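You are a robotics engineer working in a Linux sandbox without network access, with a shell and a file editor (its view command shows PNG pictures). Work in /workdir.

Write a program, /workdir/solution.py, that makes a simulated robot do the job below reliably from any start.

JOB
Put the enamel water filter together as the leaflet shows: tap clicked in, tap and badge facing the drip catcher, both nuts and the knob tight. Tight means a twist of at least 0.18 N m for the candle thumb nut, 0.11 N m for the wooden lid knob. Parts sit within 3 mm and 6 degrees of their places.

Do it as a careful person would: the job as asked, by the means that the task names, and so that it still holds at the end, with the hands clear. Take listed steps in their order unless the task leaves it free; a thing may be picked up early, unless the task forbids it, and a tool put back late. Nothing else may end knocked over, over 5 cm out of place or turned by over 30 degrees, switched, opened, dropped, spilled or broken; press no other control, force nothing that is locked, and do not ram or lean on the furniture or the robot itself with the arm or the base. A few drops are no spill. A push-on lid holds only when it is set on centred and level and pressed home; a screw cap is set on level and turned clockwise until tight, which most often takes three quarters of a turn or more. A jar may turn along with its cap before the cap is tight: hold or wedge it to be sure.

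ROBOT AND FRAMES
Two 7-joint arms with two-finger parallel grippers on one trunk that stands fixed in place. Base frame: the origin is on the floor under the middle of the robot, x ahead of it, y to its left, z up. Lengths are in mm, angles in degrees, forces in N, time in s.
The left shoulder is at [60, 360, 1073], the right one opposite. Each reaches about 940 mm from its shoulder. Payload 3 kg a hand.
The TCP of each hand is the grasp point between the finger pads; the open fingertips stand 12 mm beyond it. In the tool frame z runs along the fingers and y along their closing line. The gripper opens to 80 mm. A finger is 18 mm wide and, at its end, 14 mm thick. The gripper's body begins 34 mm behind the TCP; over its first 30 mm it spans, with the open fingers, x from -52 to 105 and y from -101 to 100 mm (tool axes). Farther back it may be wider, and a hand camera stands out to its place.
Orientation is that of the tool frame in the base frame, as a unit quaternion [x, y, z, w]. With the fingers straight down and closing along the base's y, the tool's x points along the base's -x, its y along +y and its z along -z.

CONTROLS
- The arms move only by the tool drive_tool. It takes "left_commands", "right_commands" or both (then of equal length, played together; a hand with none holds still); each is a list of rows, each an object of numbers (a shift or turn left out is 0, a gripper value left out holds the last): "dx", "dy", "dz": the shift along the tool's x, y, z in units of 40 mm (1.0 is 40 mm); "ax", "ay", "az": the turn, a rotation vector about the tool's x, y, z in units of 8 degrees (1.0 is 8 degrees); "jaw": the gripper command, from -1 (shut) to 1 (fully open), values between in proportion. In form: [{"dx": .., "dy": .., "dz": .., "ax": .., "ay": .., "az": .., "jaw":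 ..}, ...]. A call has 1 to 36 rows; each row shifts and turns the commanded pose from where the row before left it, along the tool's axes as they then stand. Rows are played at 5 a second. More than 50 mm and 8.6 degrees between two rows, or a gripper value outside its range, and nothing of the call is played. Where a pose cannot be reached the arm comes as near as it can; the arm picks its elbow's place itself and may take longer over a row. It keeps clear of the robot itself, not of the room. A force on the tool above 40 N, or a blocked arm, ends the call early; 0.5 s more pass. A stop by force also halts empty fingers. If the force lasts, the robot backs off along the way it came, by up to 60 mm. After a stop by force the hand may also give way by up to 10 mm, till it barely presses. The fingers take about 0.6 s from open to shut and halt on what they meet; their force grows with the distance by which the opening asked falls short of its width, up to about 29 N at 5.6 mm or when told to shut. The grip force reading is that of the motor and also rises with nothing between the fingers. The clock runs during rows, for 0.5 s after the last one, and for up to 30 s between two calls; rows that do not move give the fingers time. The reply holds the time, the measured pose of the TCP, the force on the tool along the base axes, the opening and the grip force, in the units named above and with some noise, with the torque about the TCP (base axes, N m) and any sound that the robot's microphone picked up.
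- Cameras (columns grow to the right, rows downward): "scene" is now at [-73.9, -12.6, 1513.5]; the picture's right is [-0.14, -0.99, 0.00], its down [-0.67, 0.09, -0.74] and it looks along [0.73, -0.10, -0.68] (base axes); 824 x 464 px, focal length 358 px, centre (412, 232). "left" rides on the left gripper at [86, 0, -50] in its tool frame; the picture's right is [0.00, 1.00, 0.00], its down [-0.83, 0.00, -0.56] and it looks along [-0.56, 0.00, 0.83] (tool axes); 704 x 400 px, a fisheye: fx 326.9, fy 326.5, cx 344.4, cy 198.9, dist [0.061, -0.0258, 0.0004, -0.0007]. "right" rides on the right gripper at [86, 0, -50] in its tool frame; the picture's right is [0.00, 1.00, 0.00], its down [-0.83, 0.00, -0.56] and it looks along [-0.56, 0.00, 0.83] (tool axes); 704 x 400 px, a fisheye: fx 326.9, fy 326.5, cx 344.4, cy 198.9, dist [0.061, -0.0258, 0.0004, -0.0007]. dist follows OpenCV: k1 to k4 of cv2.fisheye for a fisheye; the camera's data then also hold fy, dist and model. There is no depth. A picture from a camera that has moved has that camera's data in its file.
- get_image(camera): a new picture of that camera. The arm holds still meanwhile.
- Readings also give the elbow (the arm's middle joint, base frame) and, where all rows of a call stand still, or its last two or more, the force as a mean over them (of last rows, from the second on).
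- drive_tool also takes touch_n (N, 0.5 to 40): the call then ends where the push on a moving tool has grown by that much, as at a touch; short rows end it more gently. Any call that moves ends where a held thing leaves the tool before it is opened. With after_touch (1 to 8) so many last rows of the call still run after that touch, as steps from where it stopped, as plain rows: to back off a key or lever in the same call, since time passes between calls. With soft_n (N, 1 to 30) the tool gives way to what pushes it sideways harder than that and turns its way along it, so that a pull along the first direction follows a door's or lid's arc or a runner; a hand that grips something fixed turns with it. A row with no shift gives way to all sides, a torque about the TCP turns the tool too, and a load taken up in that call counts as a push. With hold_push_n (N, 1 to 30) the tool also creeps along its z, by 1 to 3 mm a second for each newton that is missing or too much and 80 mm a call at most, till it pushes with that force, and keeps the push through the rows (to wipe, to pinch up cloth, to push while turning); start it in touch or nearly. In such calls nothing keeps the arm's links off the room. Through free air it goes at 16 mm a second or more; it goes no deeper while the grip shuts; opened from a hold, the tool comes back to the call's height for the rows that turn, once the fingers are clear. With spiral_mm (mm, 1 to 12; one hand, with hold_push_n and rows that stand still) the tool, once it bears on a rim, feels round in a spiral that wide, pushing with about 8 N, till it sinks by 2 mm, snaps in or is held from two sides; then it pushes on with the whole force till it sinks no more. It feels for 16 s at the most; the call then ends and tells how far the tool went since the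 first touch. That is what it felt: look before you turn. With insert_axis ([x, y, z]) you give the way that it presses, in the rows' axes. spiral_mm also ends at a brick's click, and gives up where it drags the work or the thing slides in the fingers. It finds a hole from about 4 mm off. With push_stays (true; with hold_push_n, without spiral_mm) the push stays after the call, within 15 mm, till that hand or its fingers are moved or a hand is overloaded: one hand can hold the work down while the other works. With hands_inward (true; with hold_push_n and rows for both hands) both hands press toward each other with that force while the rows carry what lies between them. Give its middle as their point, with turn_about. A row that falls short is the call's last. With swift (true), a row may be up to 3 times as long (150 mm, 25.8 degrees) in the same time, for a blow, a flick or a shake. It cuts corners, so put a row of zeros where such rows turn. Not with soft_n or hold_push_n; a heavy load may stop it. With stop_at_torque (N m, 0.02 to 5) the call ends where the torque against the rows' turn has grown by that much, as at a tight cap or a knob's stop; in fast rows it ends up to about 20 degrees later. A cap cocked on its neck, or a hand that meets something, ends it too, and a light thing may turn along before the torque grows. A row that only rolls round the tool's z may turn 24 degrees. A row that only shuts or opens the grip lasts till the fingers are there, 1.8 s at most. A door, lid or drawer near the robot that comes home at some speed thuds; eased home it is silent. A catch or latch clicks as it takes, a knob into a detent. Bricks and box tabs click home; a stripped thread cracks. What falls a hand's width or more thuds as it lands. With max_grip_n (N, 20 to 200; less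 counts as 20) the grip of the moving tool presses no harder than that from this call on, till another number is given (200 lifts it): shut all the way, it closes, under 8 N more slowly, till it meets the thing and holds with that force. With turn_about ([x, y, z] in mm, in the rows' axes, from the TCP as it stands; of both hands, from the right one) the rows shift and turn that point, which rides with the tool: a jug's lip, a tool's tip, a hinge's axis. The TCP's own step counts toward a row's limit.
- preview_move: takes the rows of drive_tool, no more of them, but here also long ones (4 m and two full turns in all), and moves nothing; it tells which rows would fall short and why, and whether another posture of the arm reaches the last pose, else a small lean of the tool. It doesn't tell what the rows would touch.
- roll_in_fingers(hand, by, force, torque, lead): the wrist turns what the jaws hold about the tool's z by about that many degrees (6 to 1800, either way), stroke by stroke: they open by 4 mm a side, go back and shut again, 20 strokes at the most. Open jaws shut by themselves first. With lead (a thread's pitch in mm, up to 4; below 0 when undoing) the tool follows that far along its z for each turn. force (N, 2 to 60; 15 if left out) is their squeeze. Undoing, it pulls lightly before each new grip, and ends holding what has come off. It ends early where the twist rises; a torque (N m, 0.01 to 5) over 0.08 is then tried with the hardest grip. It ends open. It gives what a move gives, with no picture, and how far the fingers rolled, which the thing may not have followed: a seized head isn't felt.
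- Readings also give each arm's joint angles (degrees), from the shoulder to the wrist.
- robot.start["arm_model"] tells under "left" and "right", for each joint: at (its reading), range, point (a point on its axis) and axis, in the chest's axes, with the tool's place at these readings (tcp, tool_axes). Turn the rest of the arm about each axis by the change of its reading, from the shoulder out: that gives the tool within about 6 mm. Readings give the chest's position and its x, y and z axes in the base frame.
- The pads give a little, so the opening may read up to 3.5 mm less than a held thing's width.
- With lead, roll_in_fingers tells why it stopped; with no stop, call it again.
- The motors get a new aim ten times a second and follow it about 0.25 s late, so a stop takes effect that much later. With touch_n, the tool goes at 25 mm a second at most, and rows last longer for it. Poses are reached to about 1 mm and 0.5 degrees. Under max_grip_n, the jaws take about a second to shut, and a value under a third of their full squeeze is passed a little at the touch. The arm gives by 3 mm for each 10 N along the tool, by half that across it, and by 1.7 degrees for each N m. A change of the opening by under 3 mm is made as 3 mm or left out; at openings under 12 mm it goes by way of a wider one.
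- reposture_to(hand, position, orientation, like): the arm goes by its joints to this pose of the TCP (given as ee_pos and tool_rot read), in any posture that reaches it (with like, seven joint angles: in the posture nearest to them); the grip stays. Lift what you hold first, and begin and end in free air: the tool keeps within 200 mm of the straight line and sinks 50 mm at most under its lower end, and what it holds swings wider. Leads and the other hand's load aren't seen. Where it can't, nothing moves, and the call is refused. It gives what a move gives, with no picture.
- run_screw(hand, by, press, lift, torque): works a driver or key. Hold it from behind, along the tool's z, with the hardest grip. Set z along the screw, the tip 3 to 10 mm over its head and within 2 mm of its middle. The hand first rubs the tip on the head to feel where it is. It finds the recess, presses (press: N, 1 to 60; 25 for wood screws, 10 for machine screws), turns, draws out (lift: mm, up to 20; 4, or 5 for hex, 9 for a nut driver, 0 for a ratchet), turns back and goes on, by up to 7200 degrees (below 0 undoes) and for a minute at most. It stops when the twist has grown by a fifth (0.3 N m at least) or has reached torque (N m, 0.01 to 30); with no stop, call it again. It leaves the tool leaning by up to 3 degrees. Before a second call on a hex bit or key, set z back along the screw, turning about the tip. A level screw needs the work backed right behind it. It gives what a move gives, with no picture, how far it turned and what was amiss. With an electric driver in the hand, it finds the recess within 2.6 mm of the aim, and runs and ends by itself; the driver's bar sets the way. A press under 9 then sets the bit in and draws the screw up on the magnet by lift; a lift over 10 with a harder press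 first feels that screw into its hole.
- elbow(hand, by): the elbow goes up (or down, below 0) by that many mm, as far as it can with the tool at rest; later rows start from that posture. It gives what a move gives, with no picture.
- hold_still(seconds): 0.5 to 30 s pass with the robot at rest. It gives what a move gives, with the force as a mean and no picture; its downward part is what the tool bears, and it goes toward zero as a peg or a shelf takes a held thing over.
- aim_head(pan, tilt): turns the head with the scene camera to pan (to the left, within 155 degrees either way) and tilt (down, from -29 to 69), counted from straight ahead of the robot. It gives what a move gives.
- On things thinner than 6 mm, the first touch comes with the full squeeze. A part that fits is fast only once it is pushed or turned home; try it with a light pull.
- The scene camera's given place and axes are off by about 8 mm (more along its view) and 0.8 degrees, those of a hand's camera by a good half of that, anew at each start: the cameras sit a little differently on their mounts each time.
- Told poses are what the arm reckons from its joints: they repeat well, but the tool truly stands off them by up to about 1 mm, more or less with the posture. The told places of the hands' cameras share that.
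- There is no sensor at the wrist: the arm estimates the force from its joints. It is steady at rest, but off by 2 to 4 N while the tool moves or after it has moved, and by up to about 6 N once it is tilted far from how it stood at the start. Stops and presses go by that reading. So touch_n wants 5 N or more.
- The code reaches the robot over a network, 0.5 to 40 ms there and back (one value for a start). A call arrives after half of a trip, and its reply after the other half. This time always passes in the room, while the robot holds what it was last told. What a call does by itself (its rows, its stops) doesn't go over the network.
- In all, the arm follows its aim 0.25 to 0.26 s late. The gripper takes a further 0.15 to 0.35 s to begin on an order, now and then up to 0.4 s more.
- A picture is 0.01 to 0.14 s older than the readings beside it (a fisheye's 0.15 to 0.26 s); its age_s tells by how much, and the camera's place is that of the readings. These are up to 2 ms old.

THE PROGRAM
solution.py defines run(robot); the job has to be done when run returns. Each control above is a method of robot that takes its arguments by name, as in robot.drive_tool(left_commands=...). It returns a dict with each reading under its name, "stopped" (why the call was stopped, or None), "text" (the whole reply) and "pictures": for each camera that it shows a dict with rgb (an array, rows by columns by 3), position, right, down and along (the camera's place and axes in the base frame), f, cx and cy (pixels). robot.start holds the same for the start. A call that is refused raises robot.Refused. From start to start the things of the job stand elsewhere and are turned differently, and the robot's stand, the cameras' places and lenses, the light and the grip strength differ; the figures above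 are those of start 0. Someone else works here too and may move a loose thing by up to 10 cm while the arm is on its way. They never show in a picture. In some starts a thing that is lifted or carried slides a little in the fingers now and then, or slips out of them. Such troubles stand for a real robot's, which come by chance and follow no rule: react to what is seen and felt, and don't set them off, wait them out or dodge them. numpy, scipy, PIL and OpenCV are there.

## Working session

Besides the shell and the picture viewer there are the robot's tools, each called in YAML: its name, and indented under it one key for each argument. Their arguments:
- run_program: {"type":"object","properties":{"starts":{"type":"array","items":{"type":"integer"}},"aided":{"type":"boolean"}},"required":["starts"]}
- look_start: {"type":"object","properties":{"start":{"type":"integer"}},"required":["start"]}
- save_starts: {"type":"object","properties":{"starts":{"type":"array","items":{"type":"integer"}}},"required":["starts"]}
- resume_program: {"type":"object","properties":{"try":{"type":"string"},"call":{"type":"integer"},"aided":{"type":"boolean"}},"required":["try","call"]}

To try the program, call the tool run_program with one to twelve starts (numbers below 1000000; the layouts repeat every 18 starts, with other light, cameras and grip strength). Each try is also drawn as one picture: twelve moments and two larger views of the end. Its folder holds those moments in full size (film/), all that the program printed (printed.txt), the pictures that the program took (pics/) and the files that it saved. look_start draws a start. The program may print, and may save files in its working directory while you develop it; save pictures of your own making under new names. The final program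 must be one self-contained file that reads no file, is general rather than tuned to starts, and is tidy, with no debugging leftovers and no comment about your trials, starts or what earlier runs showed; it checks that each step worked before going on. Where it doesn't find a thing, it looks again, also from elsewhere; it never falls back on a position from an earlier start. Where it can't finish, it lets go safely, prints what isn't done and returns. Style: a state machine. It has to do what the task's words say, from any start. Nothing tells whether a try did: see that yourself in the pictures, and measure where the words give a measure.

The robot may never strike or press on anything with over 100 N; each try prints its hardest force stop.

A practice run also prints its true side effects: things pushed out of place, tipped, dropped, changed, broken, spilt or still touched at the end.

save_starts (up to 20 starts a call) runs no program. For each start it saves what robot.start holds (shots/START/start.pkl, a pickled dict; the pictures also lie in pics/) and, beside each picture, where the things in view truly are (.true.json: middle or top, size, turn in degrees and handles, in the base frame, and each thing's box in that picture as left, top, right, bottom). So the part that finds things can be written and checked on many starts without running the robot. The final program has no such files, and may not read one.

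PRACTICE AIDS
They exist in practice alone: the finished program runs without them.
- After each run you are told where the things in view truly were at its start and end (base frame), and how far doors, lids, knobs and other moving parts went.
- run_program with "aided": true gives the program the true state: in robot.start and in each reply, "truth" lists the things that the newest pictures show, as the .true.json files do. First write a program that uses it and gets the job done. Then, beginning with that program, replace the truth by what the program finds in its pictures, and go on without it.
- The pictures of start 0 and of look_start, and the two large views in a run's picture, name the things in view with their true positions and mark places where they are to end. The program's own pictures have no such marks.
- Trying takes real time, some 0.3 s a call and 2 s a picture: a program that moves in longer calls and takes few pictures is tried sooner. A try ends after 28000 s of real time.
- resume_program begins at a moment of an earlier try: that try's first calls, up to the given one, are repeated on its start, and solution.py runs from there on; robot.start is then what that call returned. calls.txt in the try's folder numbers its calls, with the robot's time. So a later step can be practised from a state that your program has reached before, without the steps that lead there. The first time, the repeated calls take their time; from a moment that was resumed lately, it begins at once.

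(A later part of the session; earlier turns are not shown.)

```bash
cd /workdir; cat src/g_work.py; cat src/e_arm.py
```

```text
# ---------------------------------------------------------------- handling

SURVEY = (((580, 500, 1090), 0), ((700, 480, 980), -70), ((700, 120, 980), 70), ((600, 200, 1090), 0))


class Worker:
    """Looks, fetches and sets down; raises Setback where something does not work out."""

    def __init__(self, robot):
        self.arms = [Arm(robot, "left"), Arm(robot, "right")]
        self.scene = Scene()
        self.planner = Planner(self.scene, self.arms)
        self.busy = None

    def other(self, arm):
        return self.arms[arm is self.arms[0]]

    def go(self, arm, *targets, **options):
        arrived = arm.move(*targets, **options)
        self.check_load(arm)
        if not arrived:
            raise Setback(f"the {arm.side} hand stopped on its way: {arm.stopped or 'it fell short'}")

    def check_load(self, arm):
        part = arm.load
        if part:
            part.pose = arm.pose @ arm.hold
            if not arm.grips(part.kind):
                part.land()
                arm.load = None
                raise Slip(f"the {part.kind.name} is no longer in the fingers")

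    def travel(self, arm, target):
        """Takes the hand to a pose round whatever is in the way; an idle other hand parks first."""
        other = self.other(arm)
        if target is not arm.home and not other.load and not other.way_out:
            self.park(other)
        way = self.planner.route(arm, target)
        if not way:
            raise Setback(f"there is no free way for the {arm.side} hand")
        arm.way_out = None
        for stage in (way[:-1], way[-1:]) if dives(way) else (way,):
            self.go(arm, *stage, speed=CARRY if arm.load else FAST)
            arm.aim, self.busy = arm.pose, arm
            if stage[-1] is not target or not arm.load:
                arm.unwind()

    def park(self, arm):
        if arm.aim.distance_to(arm.home) > 20:
            self.travel(arm, arm.home)

    def look(self, arm):
        view = arm.look()
        self.check_load(arm)
        self.scene.notice(view, *(each.load for each in self.arms))
        return view

    def survey(self, shift):
        """Pictures of the whole table by both hands, from poses moved by shift."""
        views = []
        for arm in self.arms:
            arm.jaws(80)
            for (x, y, z), yaw in SURVEY:
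                pose = hand(np.array([x, y * arm.sign, z]) + shift, yaw * arm.sign)
                if self.planner.effort(arm, pose, 0, 80, ()) < 3:
                    self.travel(arm, pose)
                    views.append(arm.look())
            if not self.scene.known():
                views[-1].balance()
        return views

    def view_filter(self, top, back=110.0, rise=90.0, arm=None, yaw=0.0, leans=(0, 10, 20)):
        """A picture of the filter from in front of its top part and above it."""
        arm, stand = arm or self.busy, self.scene.stand.pose
        point = at_height(stand(SEAT) - back * heading(stand.yaw + yaw), top.pose.p[2] + top.kind.height + rise)
        poses = [pinch(point, stand.yaw + yaw, lean) for lean in leans]
        self.travel(arm, min(poses, key=lambda pose: round(arm.strain(pose), 0)))
        return self.look(arm)

    def measure_filter(self):
        """Measures how the stand and the pots on it sit and face; tells whether all of that showed."""
        scene = self.scene
        tank, chamber = scene.tank, scene.chamber
        top = max((part for part in scene.parts if part.placed), key=lambda part: part.pose.p[2] + part.kind.height)
        marks = [(tank, scene.tap, TAP.mark) if scene.tap.placed else (tank, tank, TANK.mark)]
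        if chamber.placed:
            marks.append((chamber, chamber, BADGE))
        upper = marks[-1][0]
        self.busy.jaws(80)
        above = self.view_filter(top, 110, 60)
        for yaw in (0, 20, -20):
            front = self.view_filter(upper, 192, 16, yaw=yaw, leans=[20])
            shown = scene.follow(scene.stand, [above, front])
            if not scene.lid.placed:
                scene.follow(upper, [above, front])
            for pot, part, shape in marks:
                shown &= scene.follow_turn(pot, part, shape, [front])
            if shown:
                return True
        return False

    def locate(self, part, arm):
        """Measures a part from where the hand is, else from higher up."""
        for _ in range(3):
            views = [self.look(arm)]
            if self.scene.follow(part, views) or (not part.placed and self.scene.search(part, views, 130)):
                return
            self.travel(arm, arm.aim.shifted(Z * 70))
        raise Setback(f"the {part.kind.name} is not where it was seen last")

    def reach_for(self, part, plan):
        """Brings the open fingers to the plan's grip; tells whether the part has stayed for it."""
        arm, planned = plan.arm, part.pose
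        arm.jaws(part.kind.gape)
        self.travel(arm, (planned @ plan.grip).shifted(Z * HOVER))
        self.locate(part, arm)
        if part.pose.distance_to(planned) > 10 or part.pose.angle_to(planned) > 8:
            return False
        grip = part.pose @ plan.grip
        arm.way_out = grip.shifted(Z * HOVER)
        self.go(arm, arm.way_out, speed=SLOW)
        down = arm.move(grip, speed=CREEP, touch_n=10) or arm.pose.p[2] < grip.p[2] + 3
        if down and part.on_table and part.kind is not TAP:
            found = self.scene.sight(part, [self.look(arm)], part.kind.held if part.kind in POTS else None)
            if found.good and (found.support > 0.85 or found.pose.distance_to(part.pose) < 3):
                part.pose = Pose.level(at_height(found.pose.p, TABLE), found.pose.yaw)
            down = grip.distance_to(part.pose @ plan.grip) < 6
        if down:
            arm.settle(part.pose @ plan.grip)
        else:
            self.back_off(arm)
        return down

    def lift(self, part, plan):
        """Shuts the fingers on a part and lifts it; a pot that slides far down in them is set back."""
        arm, origin, placed = plan.arm, part.pose, part.placed
        arm.jaws(0)
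        if not arm.grips(part.kind):
            arm.jaws(part.kind.gape)
            raise Setback(f"the fingers did not close on the {part.kind.name}")
        if part.on_table:
            part.source = origin
        part.set(origin, False)
        hold, down = arm.pose.inverse() @ origin, arm.aim
        arm.hold = arm.first_hold = hold.shifted(-Y * hold(plan.grip.p)[1])
        arm.load = part
        self.go(arm, down.shifted(Z * 35), speed=SLOW)
        if part.kind not in POTS:
            return True
        if self.check_hold(arm, self.look(arm)) and np.linalg.norm(arm.hold(plan.grip.p)) < 10:
            return True
        print(f"the {part.kind.name} has slid in the fingers and is taken anew")
        self.lower(arm, down, 0)
        self.let_go(arm, part, origin, placed)
        self.back_off(arm)
        return False

    def fetch(self, part, choose):
        """Picks the part up by the Plan that choose() gives, and gives that plan; None without one."""
        for _ in range(5):
            plan = choose()
            if not plan:
                return None
            if self.reach_for(part, plan) and self.lift(part, plan):
                return plan
        raise Setback(f"the fingers got no hold of the {part.kind.name}")

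    def check_hold(self, arm, view):
        """Measures how the load sits in the fingers, slid or not; tells whether it showed there."""
        part = arm.load
        frame, screens = hand(arm.pose.p, hand_angles(arm.pose)[0]), self.scene.screens(part)
        slides = {}
        for slide in range(0, 28 if part.kind in POTS else 12, 4):
            if slide < 12 or not any(found.good for found in slides):
                start = (arm.pose @ arm.first_hold).shifted(-Z * slide)
                for reaches in ((14, 7, 3, 2), (5, 3, 2)):
                    slides[fit(part.kind.held, start, [view], part.kind.play, reaches, screens, frame)] = slide
        found = max(slides, key=lambda each: each.merit - slides[each] / 4)
        if found.support > 0.5 and found.hits >= 12:
            arm.hold, part.pose = arm.pose.inverse() @ found.pose, found.pose
        return found.support > 0.35 or found.expected < 30

    def align(self, arm, base, place, height):
        """Brings the load to height over its place on base, by what one picture shows of both.

        Gives the tool's pose with the load in that place.
        """
        for _ in range(4):
            view = self.look(arm)
            if not self.check_hold(arm, view):
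                raise Setback(f"the {arm.load.kind.name} has shifted in the fingers")
            spread = (3, 3, 1.5, 0, 0, 2 if base.kind in (STAND, CHAMBER) else 0)
            found = self.scene.sight(base, [view], base.kind.seat, spread)
            if found.expected >= 40 and found.support < 0.3:
                raise Setback(f"the {base.kind.name} is not where it was seen last")
            target = (found.pose if found.good else base.pose) @ place @ arm.hold.inverse()
            if found.good:
                base.pose = Pose(at_height(found.pose.p, base.pose.p[2]), found.pose.R)
            above = target.shifted(Z * height)
            if flat(above.p - arm.pose.p) < 0.6 and abs(above.p[2] - arm.pose.p[2]) < 3:
                break
            arm.settle(above)
        return target

    def lower(self, arm, target, beyond):
        """Feels its way down; gives how far above the target the hand has stopped."""
        arm.move(target.shifted(-Z * beyond), speed=FEEL, touch_n=9)
        self.check_load(arm)
        return arm.pose.p[2] - target.p[2]

    def let_go(self, arm, part, pose, placed):
        part.set(pose, placed)
        arm.load = None
        arm.jaws(max(part.kind.width + 12, 26))

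    def back_off(self, arm):
        self.go(arm, arm.way_out, speed=SLOW)
        arm.way_out = None

    def put_on_table(self, arm, goal, anyhow=False):
        """Sets the load down at a goal; with anyhow, also where it meets something on the way down."""
        part, target = arm.load, goal @ arm.hold.inverse()
        self.travel(arm, target.shifted(Z * 35))
        doubt = 12 if part.kind is TAP or self.check_hold(arm, self.look(arm)) else 22
        target = goal @ arm.hold.inverse()
        arm.way_out = target.shifted(Z * HOVER)
        free = arm.move(target.shifted(Z * (doubt + 7)), speed=CREEP, touch_n=10)
        if not (free and self.lower(arm, target, 5) < doubt or anyhow):
            raise Setback(f"the {part.kind.name} has met something on its way down")
        self.let_go(arm, part, goal, False)
        self.back_off(arm)
        self.locate(part, arm)

    def relay(self, part, target, useful=lambda pose: True):
        """Moves a part to a useful spot off the stand's way to target; tells whether there was a way."""
        def choose():
            for count in (4, 50):
                goals = [goal for goal in self.planner.spots(part, target, self.arms, count) if useful(goal[1])]
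                if plan := self.planner.transfer(part, goals, TABLE + 35):
                    return plan

        plan = self.fetch(part, choose)
        if plan:
            self.put_on_table(plan.arm, plan.goal)
        return bool(plan)

    def bring(self, part, places, hover, grips=None):
        """Carries a part to hover mm over its base's origin, above one of the places (cost, pose).

        A part that no hand can take there at once is first put where one can, or has a
        neighbour moved away. Gives the arm and the place.
        """
        base, scene, kind = part.base, self.scene, part.kind

        def choose(start=None):
            goals = [(cost, base.pose @ place) for cost, place in places]
            return self.planner.transfer(part, goals, base.pose.p[2] + hover, grips, start=start)

        @functools.cache
        def leads_on(x, y, yaw):
            return bool(choose(Pose.level([x, y, TABLE], yaw)))

        def useful(pose):
            return leads_on(*pose.p[:2], 0 if kind.round else round(pose.yaw) % 180)

        for _ in range(4):
            plan = self.fetch(part, choose)
            if plan:
                above = Pose(at_height(plan.goal.p, base.pose.p[2] + hover), plan.goal.R)
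                self.travel(plan.arm, above @ plan.arm.hold.inverse())
                plan.arm.way_out = plan.arm.aim
                return plan.arm, base.pose.inverse() @ plan.goal
            if kind is TAP or not self.relay(part, scene.stand.pose, useful):
                others = scene.known(part, scene.stand, scene.tap, scene.rest)
                gaps = {each: each.gap(kind, part.pose) for each in others if not each.placed}
                if not any(self.relay(each, scene.stand.pose, lambda pose: part.gap(each.kind, pose) > 100)
                           for each in sorted(gaps, key=gaps.get) if gaps[each] < 100):
                    break
        raise Setback(f"no hand can take the {kind.name} to its place")

    def leave(self, arm):
        """Lowers the load straight down till it bears on something, and lets go of it there."""
        part = arm.load
        arm.move(arm.aim.shifted(Z * (TABLE - 5 - part.pose.p[2])), speed=CREEP, touch_n=9)
        self.let_go(arm, part, arm.pose @ arm.hold, False)
        part.land()
        arm.way_out = arm.aim.shifted(Z * 45)
        self.back_off(arm)

    def discard(self, arm):
        """Puts what the hand holds back where it came from, else on a free spot, else straight down."""
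        part, grip = arm.load, arm.hold.inverse()
        goals = [] if part.kind is TAP else self.planner.spots(part, self.scene.stand.pose, [arm])
        if all(other.gap(part.kind, part.source) > 3 for other in self.scene.known(part, self.scene.rest)):
            goals += [(0, pose) for pose in (spins(part.source) if part.kind.round else [part.source])]
        costs = [cost + self.planner.effort(arm, goal @ grip, HOVER, part.kind.gape, (part, self.scene.rest))
                 for cost, goal in goals]
        if min(costs, default=np.inf) < np.inf:
            self.put_on_table(arm, goals[np.argmin(costs)][1], True)
        else:
            self.leave(arm)


# ---------------------------------------------------------------- arms

FAST, CARRY, SLOW, CREEP, FEEL = 230.0, 120.0, 50.0, 15.0, 5.0
MAX_ROLL = 155.0
GIVE = 0.6

# The gripper as spheres (x, y, z, radius) in the tool frame; a finger's y counts from its pad.
FINGER = np.array([[x, y, z, r] for x in (-2.5, 2.5) for y, z, r in ((7, 5, 7), (9, -7, 8.5))] + [[0, 16, -21, 13]])
PALM = np.array([[x, y, -47, 13] for x in (-13, 0, 13) for y in range(-88, 89, 16)]
                + [[0, y, z, 28] for y in (-76, -38, 0, 38, 76) for z in (-70, -98)]
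                + [[-38, 0, -54, 18], [-38, 0, -76, 18], [50, 0, -86, 14], [88, 0, -54, 18], [90, 0, -72, 20]]
                + [[0, -60, -133, 34], [0, 0, -130, 48], [0, 0, -170, 50], [0, 0, -215, 58]])
# The forearm as spheres (share of the way from wrist to elbow, offset to the left, radius).
FOREARM = np.array([[0, 0, 60], [0, 75, 60], [0.2, 75, 55], [0.2, 10, 45], [0.4, 50, 60], [0.6, 10, 68], [0.8, 0, 68]])


class Arm:
    """One arm: its readings, its reach and bulk, what it holds, and its moves in base coordinates."""

    def __init__(self, robot, side):
        self.robot, self.side, self.sign = robot, side, 1 if side == "left" else -1
        self.shoulder = np.array([60.0, 360.0 * self.sign, 1073.0])
        self.home = hand([580, 500 * self.sign, 1090], 0)
        self.lens, self.sounds = Lens(), ""
        self.load = self.hold = self.first_hold = self.way_out = None
        self.read(robot.start)
        self.aim = self.pose

    def read(self, reply):
        def value(name):
            return np.array(reply[f"{self.side}_{name}"], float)
        self.pose = Pose(value("ee_pos"), Rotation.from_quat(value("tool_rot")).as_matrix())
        self.opening, self.force, self.torque = float(value("opening")), value("ft_force"), value("ft_torque")
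        self.joints, self.stopped = value("joint angles"), reply["stopped"]
        self.sounds += "".join(line for line in reply["text"].splitlines() if line.startswith("heard"))

    def mid_yaw(self, point):
        """The hand's yaw at that point with the wrist's last joint in the middle of its range."""
        return azimuth(point - self.shoulder) - 45 * self.sign

    def roll(self, pose):
        return wrap(hand_angles(pose)[0] - self.mid_yaw(pose.p))

    def wrist(self, pose):
        """Where the forearm ends."""
        fingers = pose.R[:, 2]
        centre = pose.p - 207 * fingers
        span = centre - self.shoulder
        return centre - 88 * unit(span - (span @ fingers) * fingers)

    def stretch(self, pose):
        """Distance from the shoulder to the wrist; the straight arm spans 719 mm."""
        return float(np.linalg.norm(self.wrist(pose) - self.shoulder))

    def strain(self, pose, reserve=0.0):
        """How near a pose is to the ends of the arm's range, less a reserve: 0 well within, inf beyond."""
        stretch = self.stretch(pose)
        if not 336 + reserve < stretch < 708 - reserve:
            return np.inf
        roll = abs(self.roll(pose))
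        if roll > MAX_ROLL - reserve:
            return np.inf
        return max(stretch - 670, 0) / 15 + max(450 - stretch, 0) / 30 + max(roll - 110, 0) / 30

    def body(self, pose, opening, since=None):
        """Spheres that fill the fingers, the hand and the forearm at a pose.

        They leave the elbow room to wander aside, the more the farther the hand has turned since a pose.
        """
        finger = FINGER + [0, opening / 2, 0, 0]
        spheres = np.vstack([finger, finger * [1, -1, 1, 1], PALM])
        wrist = self.wrist(pose)
        span = min(self.stretch(pose), 718)
        back, along = unit(self.shoulder - wrist), (span ** 2 + 393 ** 2 - 326 ** 2) / (2 * span)
        forearm = along * back + np.sqrt(max(393 ** 2 - along ** 2, 0)) * unit(Z - back[2] * back)
        fingers = pose.R[:, 2]
        left = unit(np.cross(fingers, forearm))
        limb = 88 * np.cross(left, fingers) - 207 * fingers + FOREARM[:, :2] @ [forearm, left]
        since = since or pose
        across = wrap(self.mid_yaw(pose.p) - self.mid_yaw(since.p))
        swing = turn(fingers, min(6 + abs(across) + abs(self.roll(pose) - self.roll(since)) / 3, 30))
        return np.vstack([np.c_[pose(spheres[:, :3]), spheres[:, 3]],
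                          *(np.c_[pose.p + each, FOREARM[:, 2]] for each in (limb, limb @ swing, limb @ swing.T))])

    def between(self, start, end, step, swing):
        """Poses on the straight way to end, at most step mm and swing degrees apart.

        The hand turns the way round that keeps the wrist within its range.
        """
        (_, lean0), (_, lean1) = hand_angles(start), hand_angles(end)
        yaw0, yaw1 = (self.mid_yaw(pose.p) + self.roll(pose) for pose in (start, end))
        angle = np.hypot(yaw1 - yaw0, np.linalg.norm(lean1 - lean0))
        count = int(max(start.distance_to(end) / step, angle / swing)) + 1
        return [hand(start.p + s * (end.p - start.p), yaw0 + s * (yaw1 - yaw0), lean0 + s * (lean1 - lean0))
                for s in np.arange(1, count + 1) / count]

    def play(self, rows, **options):
        """Plays rows; tells whether they ran to their end."""
        for k in range(0, len(rows), 36):
            self.read(self.robot.drive_tool(**{f"{self.side}_commands": rows[k:k + 36]}, **options))
            if self.stopped:
                self.aim = self.pose
                return False
        return True

    def move(self, *targets, speed=FAST, **options):
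        """Goes straight from target to target; tells whether it got to the last.

        Rows count in tenths of a mm, so each one makes up for the rounding of the one before.
        """
        rows, last = [], self.aim
        for target in targets:
            for pose in self.between(last, target, speed / 5, np.clip(speed / 20, 1, 8)):
                step = last.inverse() @ pose
                shift, spin = step.p.round(1), Rotation.from_matrix(step.R).as_rotvec(degrees=True)
                rows.append(dict(zip(("dx", "dy", "dz", "ax", "ay", "az"), np.r_[shift / 40, spin / 8].tolist())))
                last = Pose(last(shift), pose.R)
            rows.append({})
        if self.play(rows, **options):
            self.aim = last
            if self.pose.distance_to(last) < 12 and self.pose.angle_to(last) < 5:
                return True
            self.aim = self.pose
        return False

    def settle(self, target):
        """Goes to a target close by and takes out what is left between it and the measured pose."""
        self.move(target, speed=SLOW)
        for _ in range(3):
            if self.stopped or self.pose.distance_to(target) < 0.35:
                break
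            self.aim = Pose(target.p - 0.7 * (target.p - self.pose.p), self.pose.R)
            self.move(target, speed=SLOW)

    def press(self, rows, force, **options):
        """Plays rows while the tool pushes with that force, for which its aim stays ahead of it."""
        through = self.play(rows, hold_push_n=force, **options)
        if through:
            self.aim = self.pose @ Pose(Z * GIVE * force)
        return through

    def jaws(self, opening):
        self.play([{"jaw": float(np.clip(opening / 40 - 1, -1, 1))}, {}, {}])

    def grips(self, kind):
        return self.opening > 1.5 and abs(self.opening - kind.width) < 4

    def rest(self):
        self.read(self.robot.hold_still(seconds=0.5))

    def unwind(self):
        """Brings the elbow back over the arm, where body() takes it to be, if it has wandered to a side."""
        pitch, swing = np.radians(self.joints[1:3])
        if abs(np.sin(pitch) * np.sin(swing)) > 0.06:
            like = self.joints + 1.3 * self.joints[2] * np.array([np.cos(pitch), 0, -1, 0, 0, 0, 0])
            orientation = Rotation.from_matrix(self.aim.R).as_quat().tolist()
            with contextlib.suppress(self.robot.Refused):
                self.read(self.robot.reposture_to(hand=self.side, position=self.aim.p.tolist(),
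                                                  orientation=orientation, like=like.tolist()))
            self.aim = self.pose

    def look(self):
        self.rest()
        picture = self.robot.get_image(camera=self.side)["pictures"][self.side]
        return View(picture, self.lens, self.pose, self.opening)
```

```bash
cd /workdir; cat src/h_job.py
```

```text
# ---------------------------------------------------------------- the job

# A thread ends at top in its base's frame and takes its part travel mm above the part's place.
# The fingers hold the part at grip over its foot. It counts as tight after two twists (N m) above firm
# or one above sure; both lie above the twist that is asked for by more than the reading's noise.
Thread = collections.namedtuple("Thread", "top travel grip firm sure")
THREADS = {NUT: Thread(84.0, 7.4, 18.5, 0.22, 0.29), KNOB: Thread(51.0, 3.7, 19.0, 0.17, 0.23)}
PITCH, LONG_STROKE, SHORT_STROKE, LAST_STROKE = 1.25, 280.0, 13.0, 9.0
# A tap that slides in the fingers sinks (mm) and lets its stem droop (degrees) in about this proportion.
SAG = np.array([0, 0, -2.2, 0, 3.5, 0])
TIPPED = Pose([-25, 0, 0], turn(Y, -8)) @ Pose([25, 0, 0])


class Job(Worker):
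    """The state machine: each state does a piece of its step, checks it and gives the next state."""

    def __init__(self, robot):
        super().__init__(robot)
        self.troubles = (Setback, robot.Refused)
        self.target, self.tight, self.turned = None, set(), collections.Counter()

    def run(self):
        state, visits, setbacks = self.take_stock, collections.Counter(), collections.Counter()
        while state:
            name = state.__name__
            visits[name] += 1
            try:
                state = state()
            except self.troubles as trouble:
                print(f"{name}: {trouble}")
                setbacks[name] += 1
                state = self.recover
            if setbacks[name] > 5 or visits[name] > 30:
                state = self.give_up()

    def take_stock(self):
        """Finds the loose parts. One that is hidden now but was seen before is sought from close by in its turn."""
        for shift in ([0, 0, 0], [-40, -70, 30], [30, 60, -20]):
            if not self.scene.take_stock(self.survey(shift)):
                break
        unseen = [part.kind.name for part in self.scene.parts if not part.pose]
        if unseen:
            raise Setback("cannot find the " + ", ".join(unseen))
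        if self.scene.tank.placed:
            self.measure_filter()
        return self.stand_up

    def stand_up(self):
        """Takes a fallen candle with the hand leaning along it and swings it upright, if need be on its head."""
        candle = next((each for each in self.scene.candles if each.kind is FALLEN_CANDLE), None)
        if not candle:
            return self.place_stand
        stand, ends = self.scene.stand.pose, (LAID, Pose.level(0 * Z, 180) @ LAID)

        def choose():
            goals = [(cost + 6 * (end is not LAID), pose @ end.inverse())
                     for cost, pose in self.planner.spots(candle, stand, self.arms) for end in ends]
            return self.planner.transfer(candle, goals, TABLE + 70)

        plan = self.fetch(candle, choose)
        if plan:
            arm, end = plan.arm, min(ends, key=lambda each: (plan.goal @ each).tilt)
            arm.hold = arm.first_hold = arm.hold @ end
            candle.kind = CANDLE
            self.put_on_table(arm, plan.goal @ end)
        elif not self.relay(candle, stand):
            raise Setback("no hand can take the fallen candle")
        return self.stand_up

    def place_stand(self):
        """Draws the stand, by the inside of its frame, to where both hands reach over it."""
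        stand, catcher = self.scene.stand, self.scene.catcher
        there = self.target and stand.pose.distance_to(self.target) < 12
        if catcher.placed or (there and self.planner.can_take(catcher)):
            return self.place_catcher
        target = self.target = self.planner.stand_target()
        if stand.pose.distance_to(target) < 6:
            return self.place_catcher
        blocking = self.planner.in_way(target)
        if blocking:
            if not any(self.relay(part, target) for part in blocking if part.kind not in (TAP, REST)):
                self.planner.immovable.update(blocking)
                raise Setback("there is no room for the stand")
            return self.place_stand
        plan = self.planner.transfer(stand, [(0, target)], TABLE + HOVER)
        if not plan:
            raise Setback("no hand reaches the stand")
        if self.reach_for(stand, plan):
            arm = plan.arm
            arm.jaws(80)
            if not 60 < arm.opening < 74:
                raise Setback("the fingers are not in the stand's frame")
            drawn = arm.move(target @ plan.grip, speed=SLOW)
            stand.pose = Pose.level(at_height((arm.pose @ plan.grip.inverse()).p, TABLE), target.yaw)
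            arm.jaws(STAND.gape)
            arm.way_out = arm.aim.shifted(Z * 90)
            if not drawn:
                raise Setback("the stand has caught on something")
            self.back_off(arm)
            self.locate(stand, arm)
        return self.place_stand

    def confirm(self, part, view, within=3.0):
        """Checks in a picture that a part sits in its place; if not, it counts as loose again."""
        scene = self.scene
        if part.base is scene.stand:
            scene.follow(scene.stand, [view])
        found = scene.sight_on_base(part, [view])
        if not found.good:
            part.set(part.pose, False)
            raise Setback(f"the {part.kind.name} does not show in its place")
        off = found.pose.p - part.goal.p
        sits = bool(flat(off) < within and abs(off[2]) < 3.5 and found.pose.tilt < ASKEW)
        part.set(Pose.level(found.pose.p - Z * off[2], found.pose.yaw) if sits else found.pose, sits)
        return sits

    def put(self, arm, part, place, near):
        """Aligns the load from near mm above its place and lowers it there."""
        for nudge in (0 * Z, *heading(np.array([180, 0, 270, 90, 45, 225, 135, 315])) * 1.6):
            target = self.align(arm, part.base, place, near).shifted(nudge)
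            arm.settle(target.shifted(Z * near))
            if self.lower(arm, target, 5 if place.p[2] < part.place.p[2] + 7.5 else 0) < 3.5:
                return
            self.go(arm, target.shifted(Z * near), speed=CREEP)
        raise Setback(f"the {part.kind.name} does not go down into its place")

    def set_on(self, part, places, hover, near, grips=None):
        """Carries a part over its base, sets it down in one of the places and lets go of it.

        The check that follows also tells about a part that has left the fingers early.
        """
        arm, place = self.bring(part, places, hover, grips)
        with contextlib.suppress(Slip):
            self.put(arm, part, place, near - place.p[2])
        self.let_go(arm, part, part.goal @ Pose.level(0 * Z, place.yaw), True)
        arm.way_out = arm.aim.shifted(Z * max(hover - place.p[2], 45))
        self.back_off(arm)

    def place_catcher(self):
        """Sets the catcher into the frame, near edge first, which keeps the hand off the seat."""
        catcher = self.scene.catcher
        if catcher.placed:
            return self.place_tank
        places = [(0, catcher.place @ TIPPED @ Pose.level(0 * Z, yaw)) for yaw in (0, 180)]
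        self.set_on(catcher, places, 50, 34)
        self.confirm(catcher, self.view_filter(self.scene.stand, 130, 70))
        return self.place_catcher

    def facing(self, pot):
        """By how many degrees the pot's mark is turned away from the catcher."""
        return wrap(pot.pose.yaw - self.scene.stand.pose.yaw)

    def place_pot(self, pot, wanted, within):
        """Sets a pot on its base or turns it there; tells whether it already sat as wanted."""
        if pot.placed and abs(self.facing(pot) - wanted) < 2.5:
            return True
        base = pot.base
        aim = self.scene.stand.pose.yaw + wanted - base.pose.yaw
        places = [(0 if miss == 0 else 8 + abs(miss) / 30, pot.place @ Pose.level(0 * Z, aim + miss))
                  for miss in (0, 30, -30, 60, -60, 90, -90, 135, -135, 180)]
        hover = base.kind.height + 14
        sighted = [grip for grip in pot.kind.grips if grip(CAMERA_ON_TOOL)[2] > POT_HEIGHT]
        self.set_on(pot, places, hover, hover - 3, sighted)
        views = [self.view_filter(pot, yaw=yaw * self.busy.sign) for yaw in (-25, 15)]
        if self.confirm(pot, views[-1], within) and not self.scene.find_yaw(pot, views):
            print(f"the mark of the {pot.kind.name} is not on the near side")
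        return False

    def place_tank(self):
        if self.scene.tap.placed or self.place_pot(self.scene.tank, 1.0, 2.5):
            return self.fit_tap
        return self.place_tank

    def hold_tank(self, helper, arm, pose):
        """Takes the tank by its far rim, clear of the other arm at that pose."""
        tank, theirs = self.scene.tank, arm.body(pose, arm.opening)

        def apart(grip):
            ours = helper.body(tank.pose @ grip, TANK.gape)
            gaps = np.linalg.norm(ours[:, None, :3] - theirs[:, :3], axis=-1) - ours[:, 3:] - theirs[:, 3]
            return gaps.min() > 25

        grips = [grip for grip in TANK.grips if 10 < helper.sign * azimuth(grip.p) < 50 and apart(grip)]
        plan = self.planner.transfer(tank, [(0, tank.pose)], tank.pose.p[2], grips, [helper])
        if not plan or not self.reach_for(tank, plan):
            raise Setback("the second hand cannot hold the tank")
        helper.jaws(0)
        if not helper.grips(TANK):
            raise Setback("the fingers did not close on the tank")

    def aim_tap(self, arm):
        """Looks at the socket past the held tap; gives the tool's pose with the tap in it."""
        scene = self.scene
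        tank, screens = scene.tank.pose, scene.screens(scene.tank)
        for shift in ([-5, 50, 45], [-5, -50, 45], [-20, 30, 20]):
            self.go(arm, arm.way_out, arm.way_out.shifted(np.multiply(shift, [1, arm.sign, 1])), speed=SLOW)
            view = self.look(arm)
            socket = max((fit(TANK.mark, tank.shifted(Y * y), [view], (0.5, 2, 2, 0, 0, 0), (10, 5, 3, 2), screens)
                          for y in (0, -5, 5)), key=lambda found: found.merit)
            if socket.hits >= 15 and socket.support > 0.45:
                return socket.pose @ scene.tap.place @ arm.hold.inverse()
        raise Setback("the tap's socket is not where it was seen last")

    def push_home(self, arm, target, along):
        """Pushes in small steps till the tap snaps in, then eases off; tells whether it has.

        A touch far short of the target is one on the socket's face, and is not pushed on.
        """
        arm.settle(target.shifted(-along * 22))
        arm.rest()
        free, arm.sounds = arm.force @ along, ""
        arm.move(target.shifted(along * 4), speed=FEEL, touch_n=8)
        for _ in range(20):
            force = free - arm.force @ along
            if "snap" in arm.sounds or force > (26 if (target.p - arm.pose.p) @ along < 9 else 10):
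                break
            arm.move(arm.aim.shifted(along * 1.2), speed=FEEL)
        for _ in range(20):
            if free - arm.force @ along < 5:
                break
            arm.move(arm.aim.shifted(-along * 1.0), speed=FEEL)
        return "snap" in arm.sounds

    def fit_tap(self):
        scene = self.scene
        tap, tank = scene.tap, scene.tank
        if tap.placed:
            return self.place_chamber
        arm, _ = self.bring(tap, [(0, tap.place.shifted(-X * 36))], 0)
        helper, along = self.other(arm), tank.pose.R[:, 0]
        self.hold_tank(helper, arm, tap.goal @ arm.hold.inverse())
        for sag, aside in ((0, 0), (1, 0), (2, 0), (-0.7, 0), (0, 3), (0, -3)):
            arm.hold = arm.first_hold.nudged(sag * SAG, arm.first_hold @ Pose(TAP.grips[0].p))
            target = self.aim_tap(arm).shifted(Y * aside)
            self.go(arm, target.shifted(-along * 36), speed=SLOW)
            if self.push_home(arm, target, along):
                break
        else:
            raise Setback("the tap does not click in")
        self.let_go(arm, tap, tap.goal, True)
        arm.way_out = arm.aim @ Pose(-Z * 70)
        self.back_off(arm)
        helper.jaws(TANK.gape)
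        self.back_off(helper)
        if "pop" in arm.sounds:
            raise Setback("the tap has come out again")
        view = self.view_filter(tank, arm=arm)
        self.confirm(tank, view, 4)
        if view.share(WOOD, tap.pose([[x, 0, 44] for x in range(-14, 5)])) > 0.5:
            tap.set(Pose.level(at_height(tap.pose.p, TABLE)), False)
            raise Setback("the tap does not show in its socket")
        return self.place_tank

    def place_chamber(self):
        if self.scene.seals[0].placed or self.place_pot(self.scene.chamber, 1.5, 3.5):
            return self.place_seals
        return self.place_chamber

    def thread_on(self, part, heights):
        """Lets a part down a rod of the chamber to one of these heights; gives a view of the result."""
        places = [((z - heights[0]) / 4, pose) for z in heights for pose in spins(Pose(at_height(part.place.p, z)))]
        self.set_on(part, places, POT_HEIGHT + 12, ROD_TOP + 7)
        return self.view_filter(part.base, 20, 60)

    def place_seals(self):
        for seal in pair_off(self.scene.seals):
            if not seal.placed:
                view = self.thread_on(seal, (83, 91))
                if view.share(RED, seal.pose(10 * heading(np.arange(0, 360, 10)) + Z * SEAL.height)) < 0.45:
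                    seal.set(seal.pose, False)
                    raise Setback("the candle seal is not round its rod")
        return self.place_candles

    def place_candles(self):
        for candle in pair_off(self.scene.candles):
            if not candle.placed and not self.confirm(candle, self.thread_on(candle, (24, 32)), 4):
                raise Setback("the filter candle is not down on its seal")
        return self.fit_nuts

    def engage(self, arm, part, place):
        """Brings a nut or knob down to where its thread takes."""
        near = THREADS[part.kind].top + 7 - place.p[2]
        for _ in range(3):
            target = self.align(arm, part.base, place, near)
            arm.settle(target.shifted(Z * near))
            self.lower(arm, target, 3)
            for search in ({}, {"spiral_mm": 2}, {"spiral_mm": 4}):
                arm.press([{}] * 5, 8, **search)
                self.check_hold(arm, self.look(arm))
                if part.pose.p[2] < part.base.pose(place.p)[2] + 3:
                    return
            self.go(arm, target.shifted(Z * near), speed=CREEP)
        raise Setback(f"the {part.kind.name} does not find its thread")

    def stroke(self, arm, part, degrees, push):
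        """Turns a part clockwise, pushing down so that what lies below does not turn along.

        Gives the twist that it held against at the end, which is what goes when the fingers open.
        """
        kind, thread = part.kind, THREADS[part.kind]
        rise = max(thread.travel - PITCH * self.turned[part] / 360, 0)
        point = at_height(part.pose.p, part.goal.p[2] + rise + thread.grip)
        roll = arm.roll(arm.pose)
        if roll - degrees < -LONG_STROKE / 2:
            roll = max(degrees - LONG_STROKE / 2, 100)
        grip = hand(point, arm.mid_yaw(point) + roll)
        self.go(arm, grip)
        arm.settle(grip)
        arm.jaws(0)
        if not arm.grips(kind):
            part.set(part.pose, self.turned[part] > 0)
            raise Setback(f"the fingers did not close on the {kind.name}")
        count = int(max(degrees / 20, 4))
        rows = [{}] * 4 + [{"az": degrees / count / 8}] * count + [{}] * 4
        arm.press(rows, push, **({"stop_at_torque": 0.4} if degrees > SHORT_STROKE else {}))
        self.turned[part] += roll - arm.roll(arm.pose)
        held = arm.torque[2]
        arm.jaws(kind.width + 10)
        twist = held - arm.torque[2]
        arm.move(arm.pose)
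        return twist

    def screw_down(self, arm, part):
        """Runs a part down its thread in long strokes, then tightens it in short ones.

        The twist comes and goes as the fingers slip over the ribs, so every high reading counts.
        Once the part bears, the push eases, which leaves the fingers more friction for the twist.
        """
        thread = THREADS[part.kind]
        run = (thread.travel - 0.3) / PITCH * 360
        for _ in range(12):
            free = run - self.turned[part]
            if free < 2 * SHORT_STROKE or self.stroke(arm, part, min(free, LONG_STROKE), 6) > thread.firm:
                break
        twist = bearing = proof = 0
        for _ in range(70):
            degrees = LAST_STROKE if twist > 0.12 else SHORT_STROKE
            twist = self.stroke(arm, part, degrees, float(np.clip(17 - bearing, 6, 13)))
            bearing += twist > 0.12 or bearing > 1
            proof += int(twist > thread.firm) + int(twist > thread.sure)
            if proof >= 2:
                return
        raise Setback(f"the {part.kind.name} does not get tight")

    def screw_on(self, part, hover):
        """Carries a nut or knob over its thread, at hover mm above its base's origin, and screws it tight."""
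        kind, arm = part.kind, self.busy
        if part.placed:
            arm = min(self.arms, key=lambda each: each.strain(hand(part.pose.p, each.mid_yaw(part.pose.p))))
            arm.jaws(kind.width + 10)
            self.travel(arm, hand(part.pose.p + Z * 55, arm.mid_yaw(part.pose.p)))
            self.locate(part.base, arm)
            arm.way_out = arm.aim
        else:
            places = [(0, pose) for pose in spins(part.place.shifted(Z * THREADS[kind].travel))]
            arm, place = self.bring(part, places, hover, [grip for grip in kind.grips if grip.R[2, 2] < -0.999])
            with contextlib.suppress(Slip):
                self.engage(arm, part, place)
            self.let_go(arm, part, Pose(at_height(part.pose.p, part.goal.p[2])), True)
            arm.move(arm.pose)
        self.screw_down(arm, part)
        arm.way_out = arm.aim.shifted(Z * 45)
        self.back_off(arm)
        self.tight.add(part)

    def fit_nuts(self):
        for nut in pair_off(self.scene.nuts):
            if nut not in self.tight:
                self.measure_filter()
                self.screw_on(nut, CANDLE.height + 34)
        return self.square_up

    def turn_back(self, pot, handle):
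        """Turns a pot in its seat, by its own rim or by the tap, till it is centred and faces the catcher."""
        off, axis = at_height(self.scene.tank.goal.p - pot.pose.p, 0), Pose(pot.pose.p)
        step = np.r_[off, -self.facing(pot) * Z]
        plan = self.planner.transfer(handle, [(0, handle.pose.nudged(step, axis))], handle.pose.p[2] + HOVER)
        if not plan:
            raise Setback(f"no hand can turn the {pot.kind.name}")
        if self.reach_for(handle, plan):
            arm = plan.arm
            arm.jaws(0)
            if arm.grips(handle.kind):
                way = [arm.aim.nudged(share * step, axis) for share in (0, 0.25, 0.5, 0.75, 1)]
                self.go(arm, *[pose.shifted(Z * 1.5 * (handle is pot)) for pose in way], way[-1], speed=CREEP)
                arm.settle(way[-1])
                pot.pose = pot.pose.nudged(step, axis)
            arm.jaws(handle.kind.gape)
            arm.way_out = arm.aim.shifted(Z * HOVER)
            self.back_off(arm)

    def square_up(self):
        """Checks by the tap and the badge that no pot has turned along, and turns back one that has."""
        scene = self.scene
        tank, chamber = scene.tank, scene.chamber
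        for tries_left in (4, 3, 2, 1, 0):
            if not self.measure_filter():
                raise Setback("the tap and the badge do not show")
            askew = abs(self.facing(chamber)) > 2.5 or (flat(chamber.pose.p - tank.goal.p) > 2.2 and tries_left > 2)
            if tries_left and abs(self.facing(tank)) > 3.2:
                self.turn_back(tank, scene.tap)
            elif tries_left and askew and not scene.lid.placed:
                self.turn_back(chamber, chamber)
            else:
                return self.finish if scene.knob in self.tight else self.place_lid

    def place_lid(self):
        lid = self.scene.lid
        if lid.placed:
            return self.fit_knob
        self.set_on(lid, [(0, pose) for pose in spins(lid.place)], POT_HEIGHT + 14, POT_HEIGHT + 11)
        self.confirm(lid, self.view_filter(lid, 60, 35), 3.5)
        return self.place_lid

    def fit_knob(self):
        self.screw_on(self.scene.knob, LID.height + 10)
        return self.square_up

    def finish(self):
        for arm in self.arms:
            self.park(arm)
        askew = [pot.kind.name for pot in (self.scene.tank, self.scene.chamber) if abs(self.facing(pot)) > 6]
        print(f"Not done: the {askew[0]} is askew." if askew else "The water filter is put together.")

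    def clear_hands(self):
        """Gets both hands out of the work and puts down what they hold."""
        for arm in sorted(self.arms, key=lambda arm: not arm.load):
            if arm.way_out:
                if not arm.load:
                    arm.jaws(STAND.gape if arm.opening > 60 else arm.opening + 20)
                arm.aim = arm.pose
                self.back_off(arm)
        for arm in self.arms:
            if arm.load:
                self.discard(arm)

    def recover(self):
        self.clear_hands()
        return self.take_stock

    def give_up(self):
        with contextlib.suppress(*self.troubles):
            self.clear_hands()
        for arm in self.arms:
            with contextlib.suppress(*self.troubles):
                if arm.load:
                    self.leave(arm)
                self.park(arm)
        screwed = (NUT, KNOB)
        left = [part.kind.name for part in self.scene.parts
                if part.base and not (part in self.tight if part.kind in screwed else part.placed)]
        print("Not done: " + ", ".join(left))


def run(robot):
    Job(robot).run()
```

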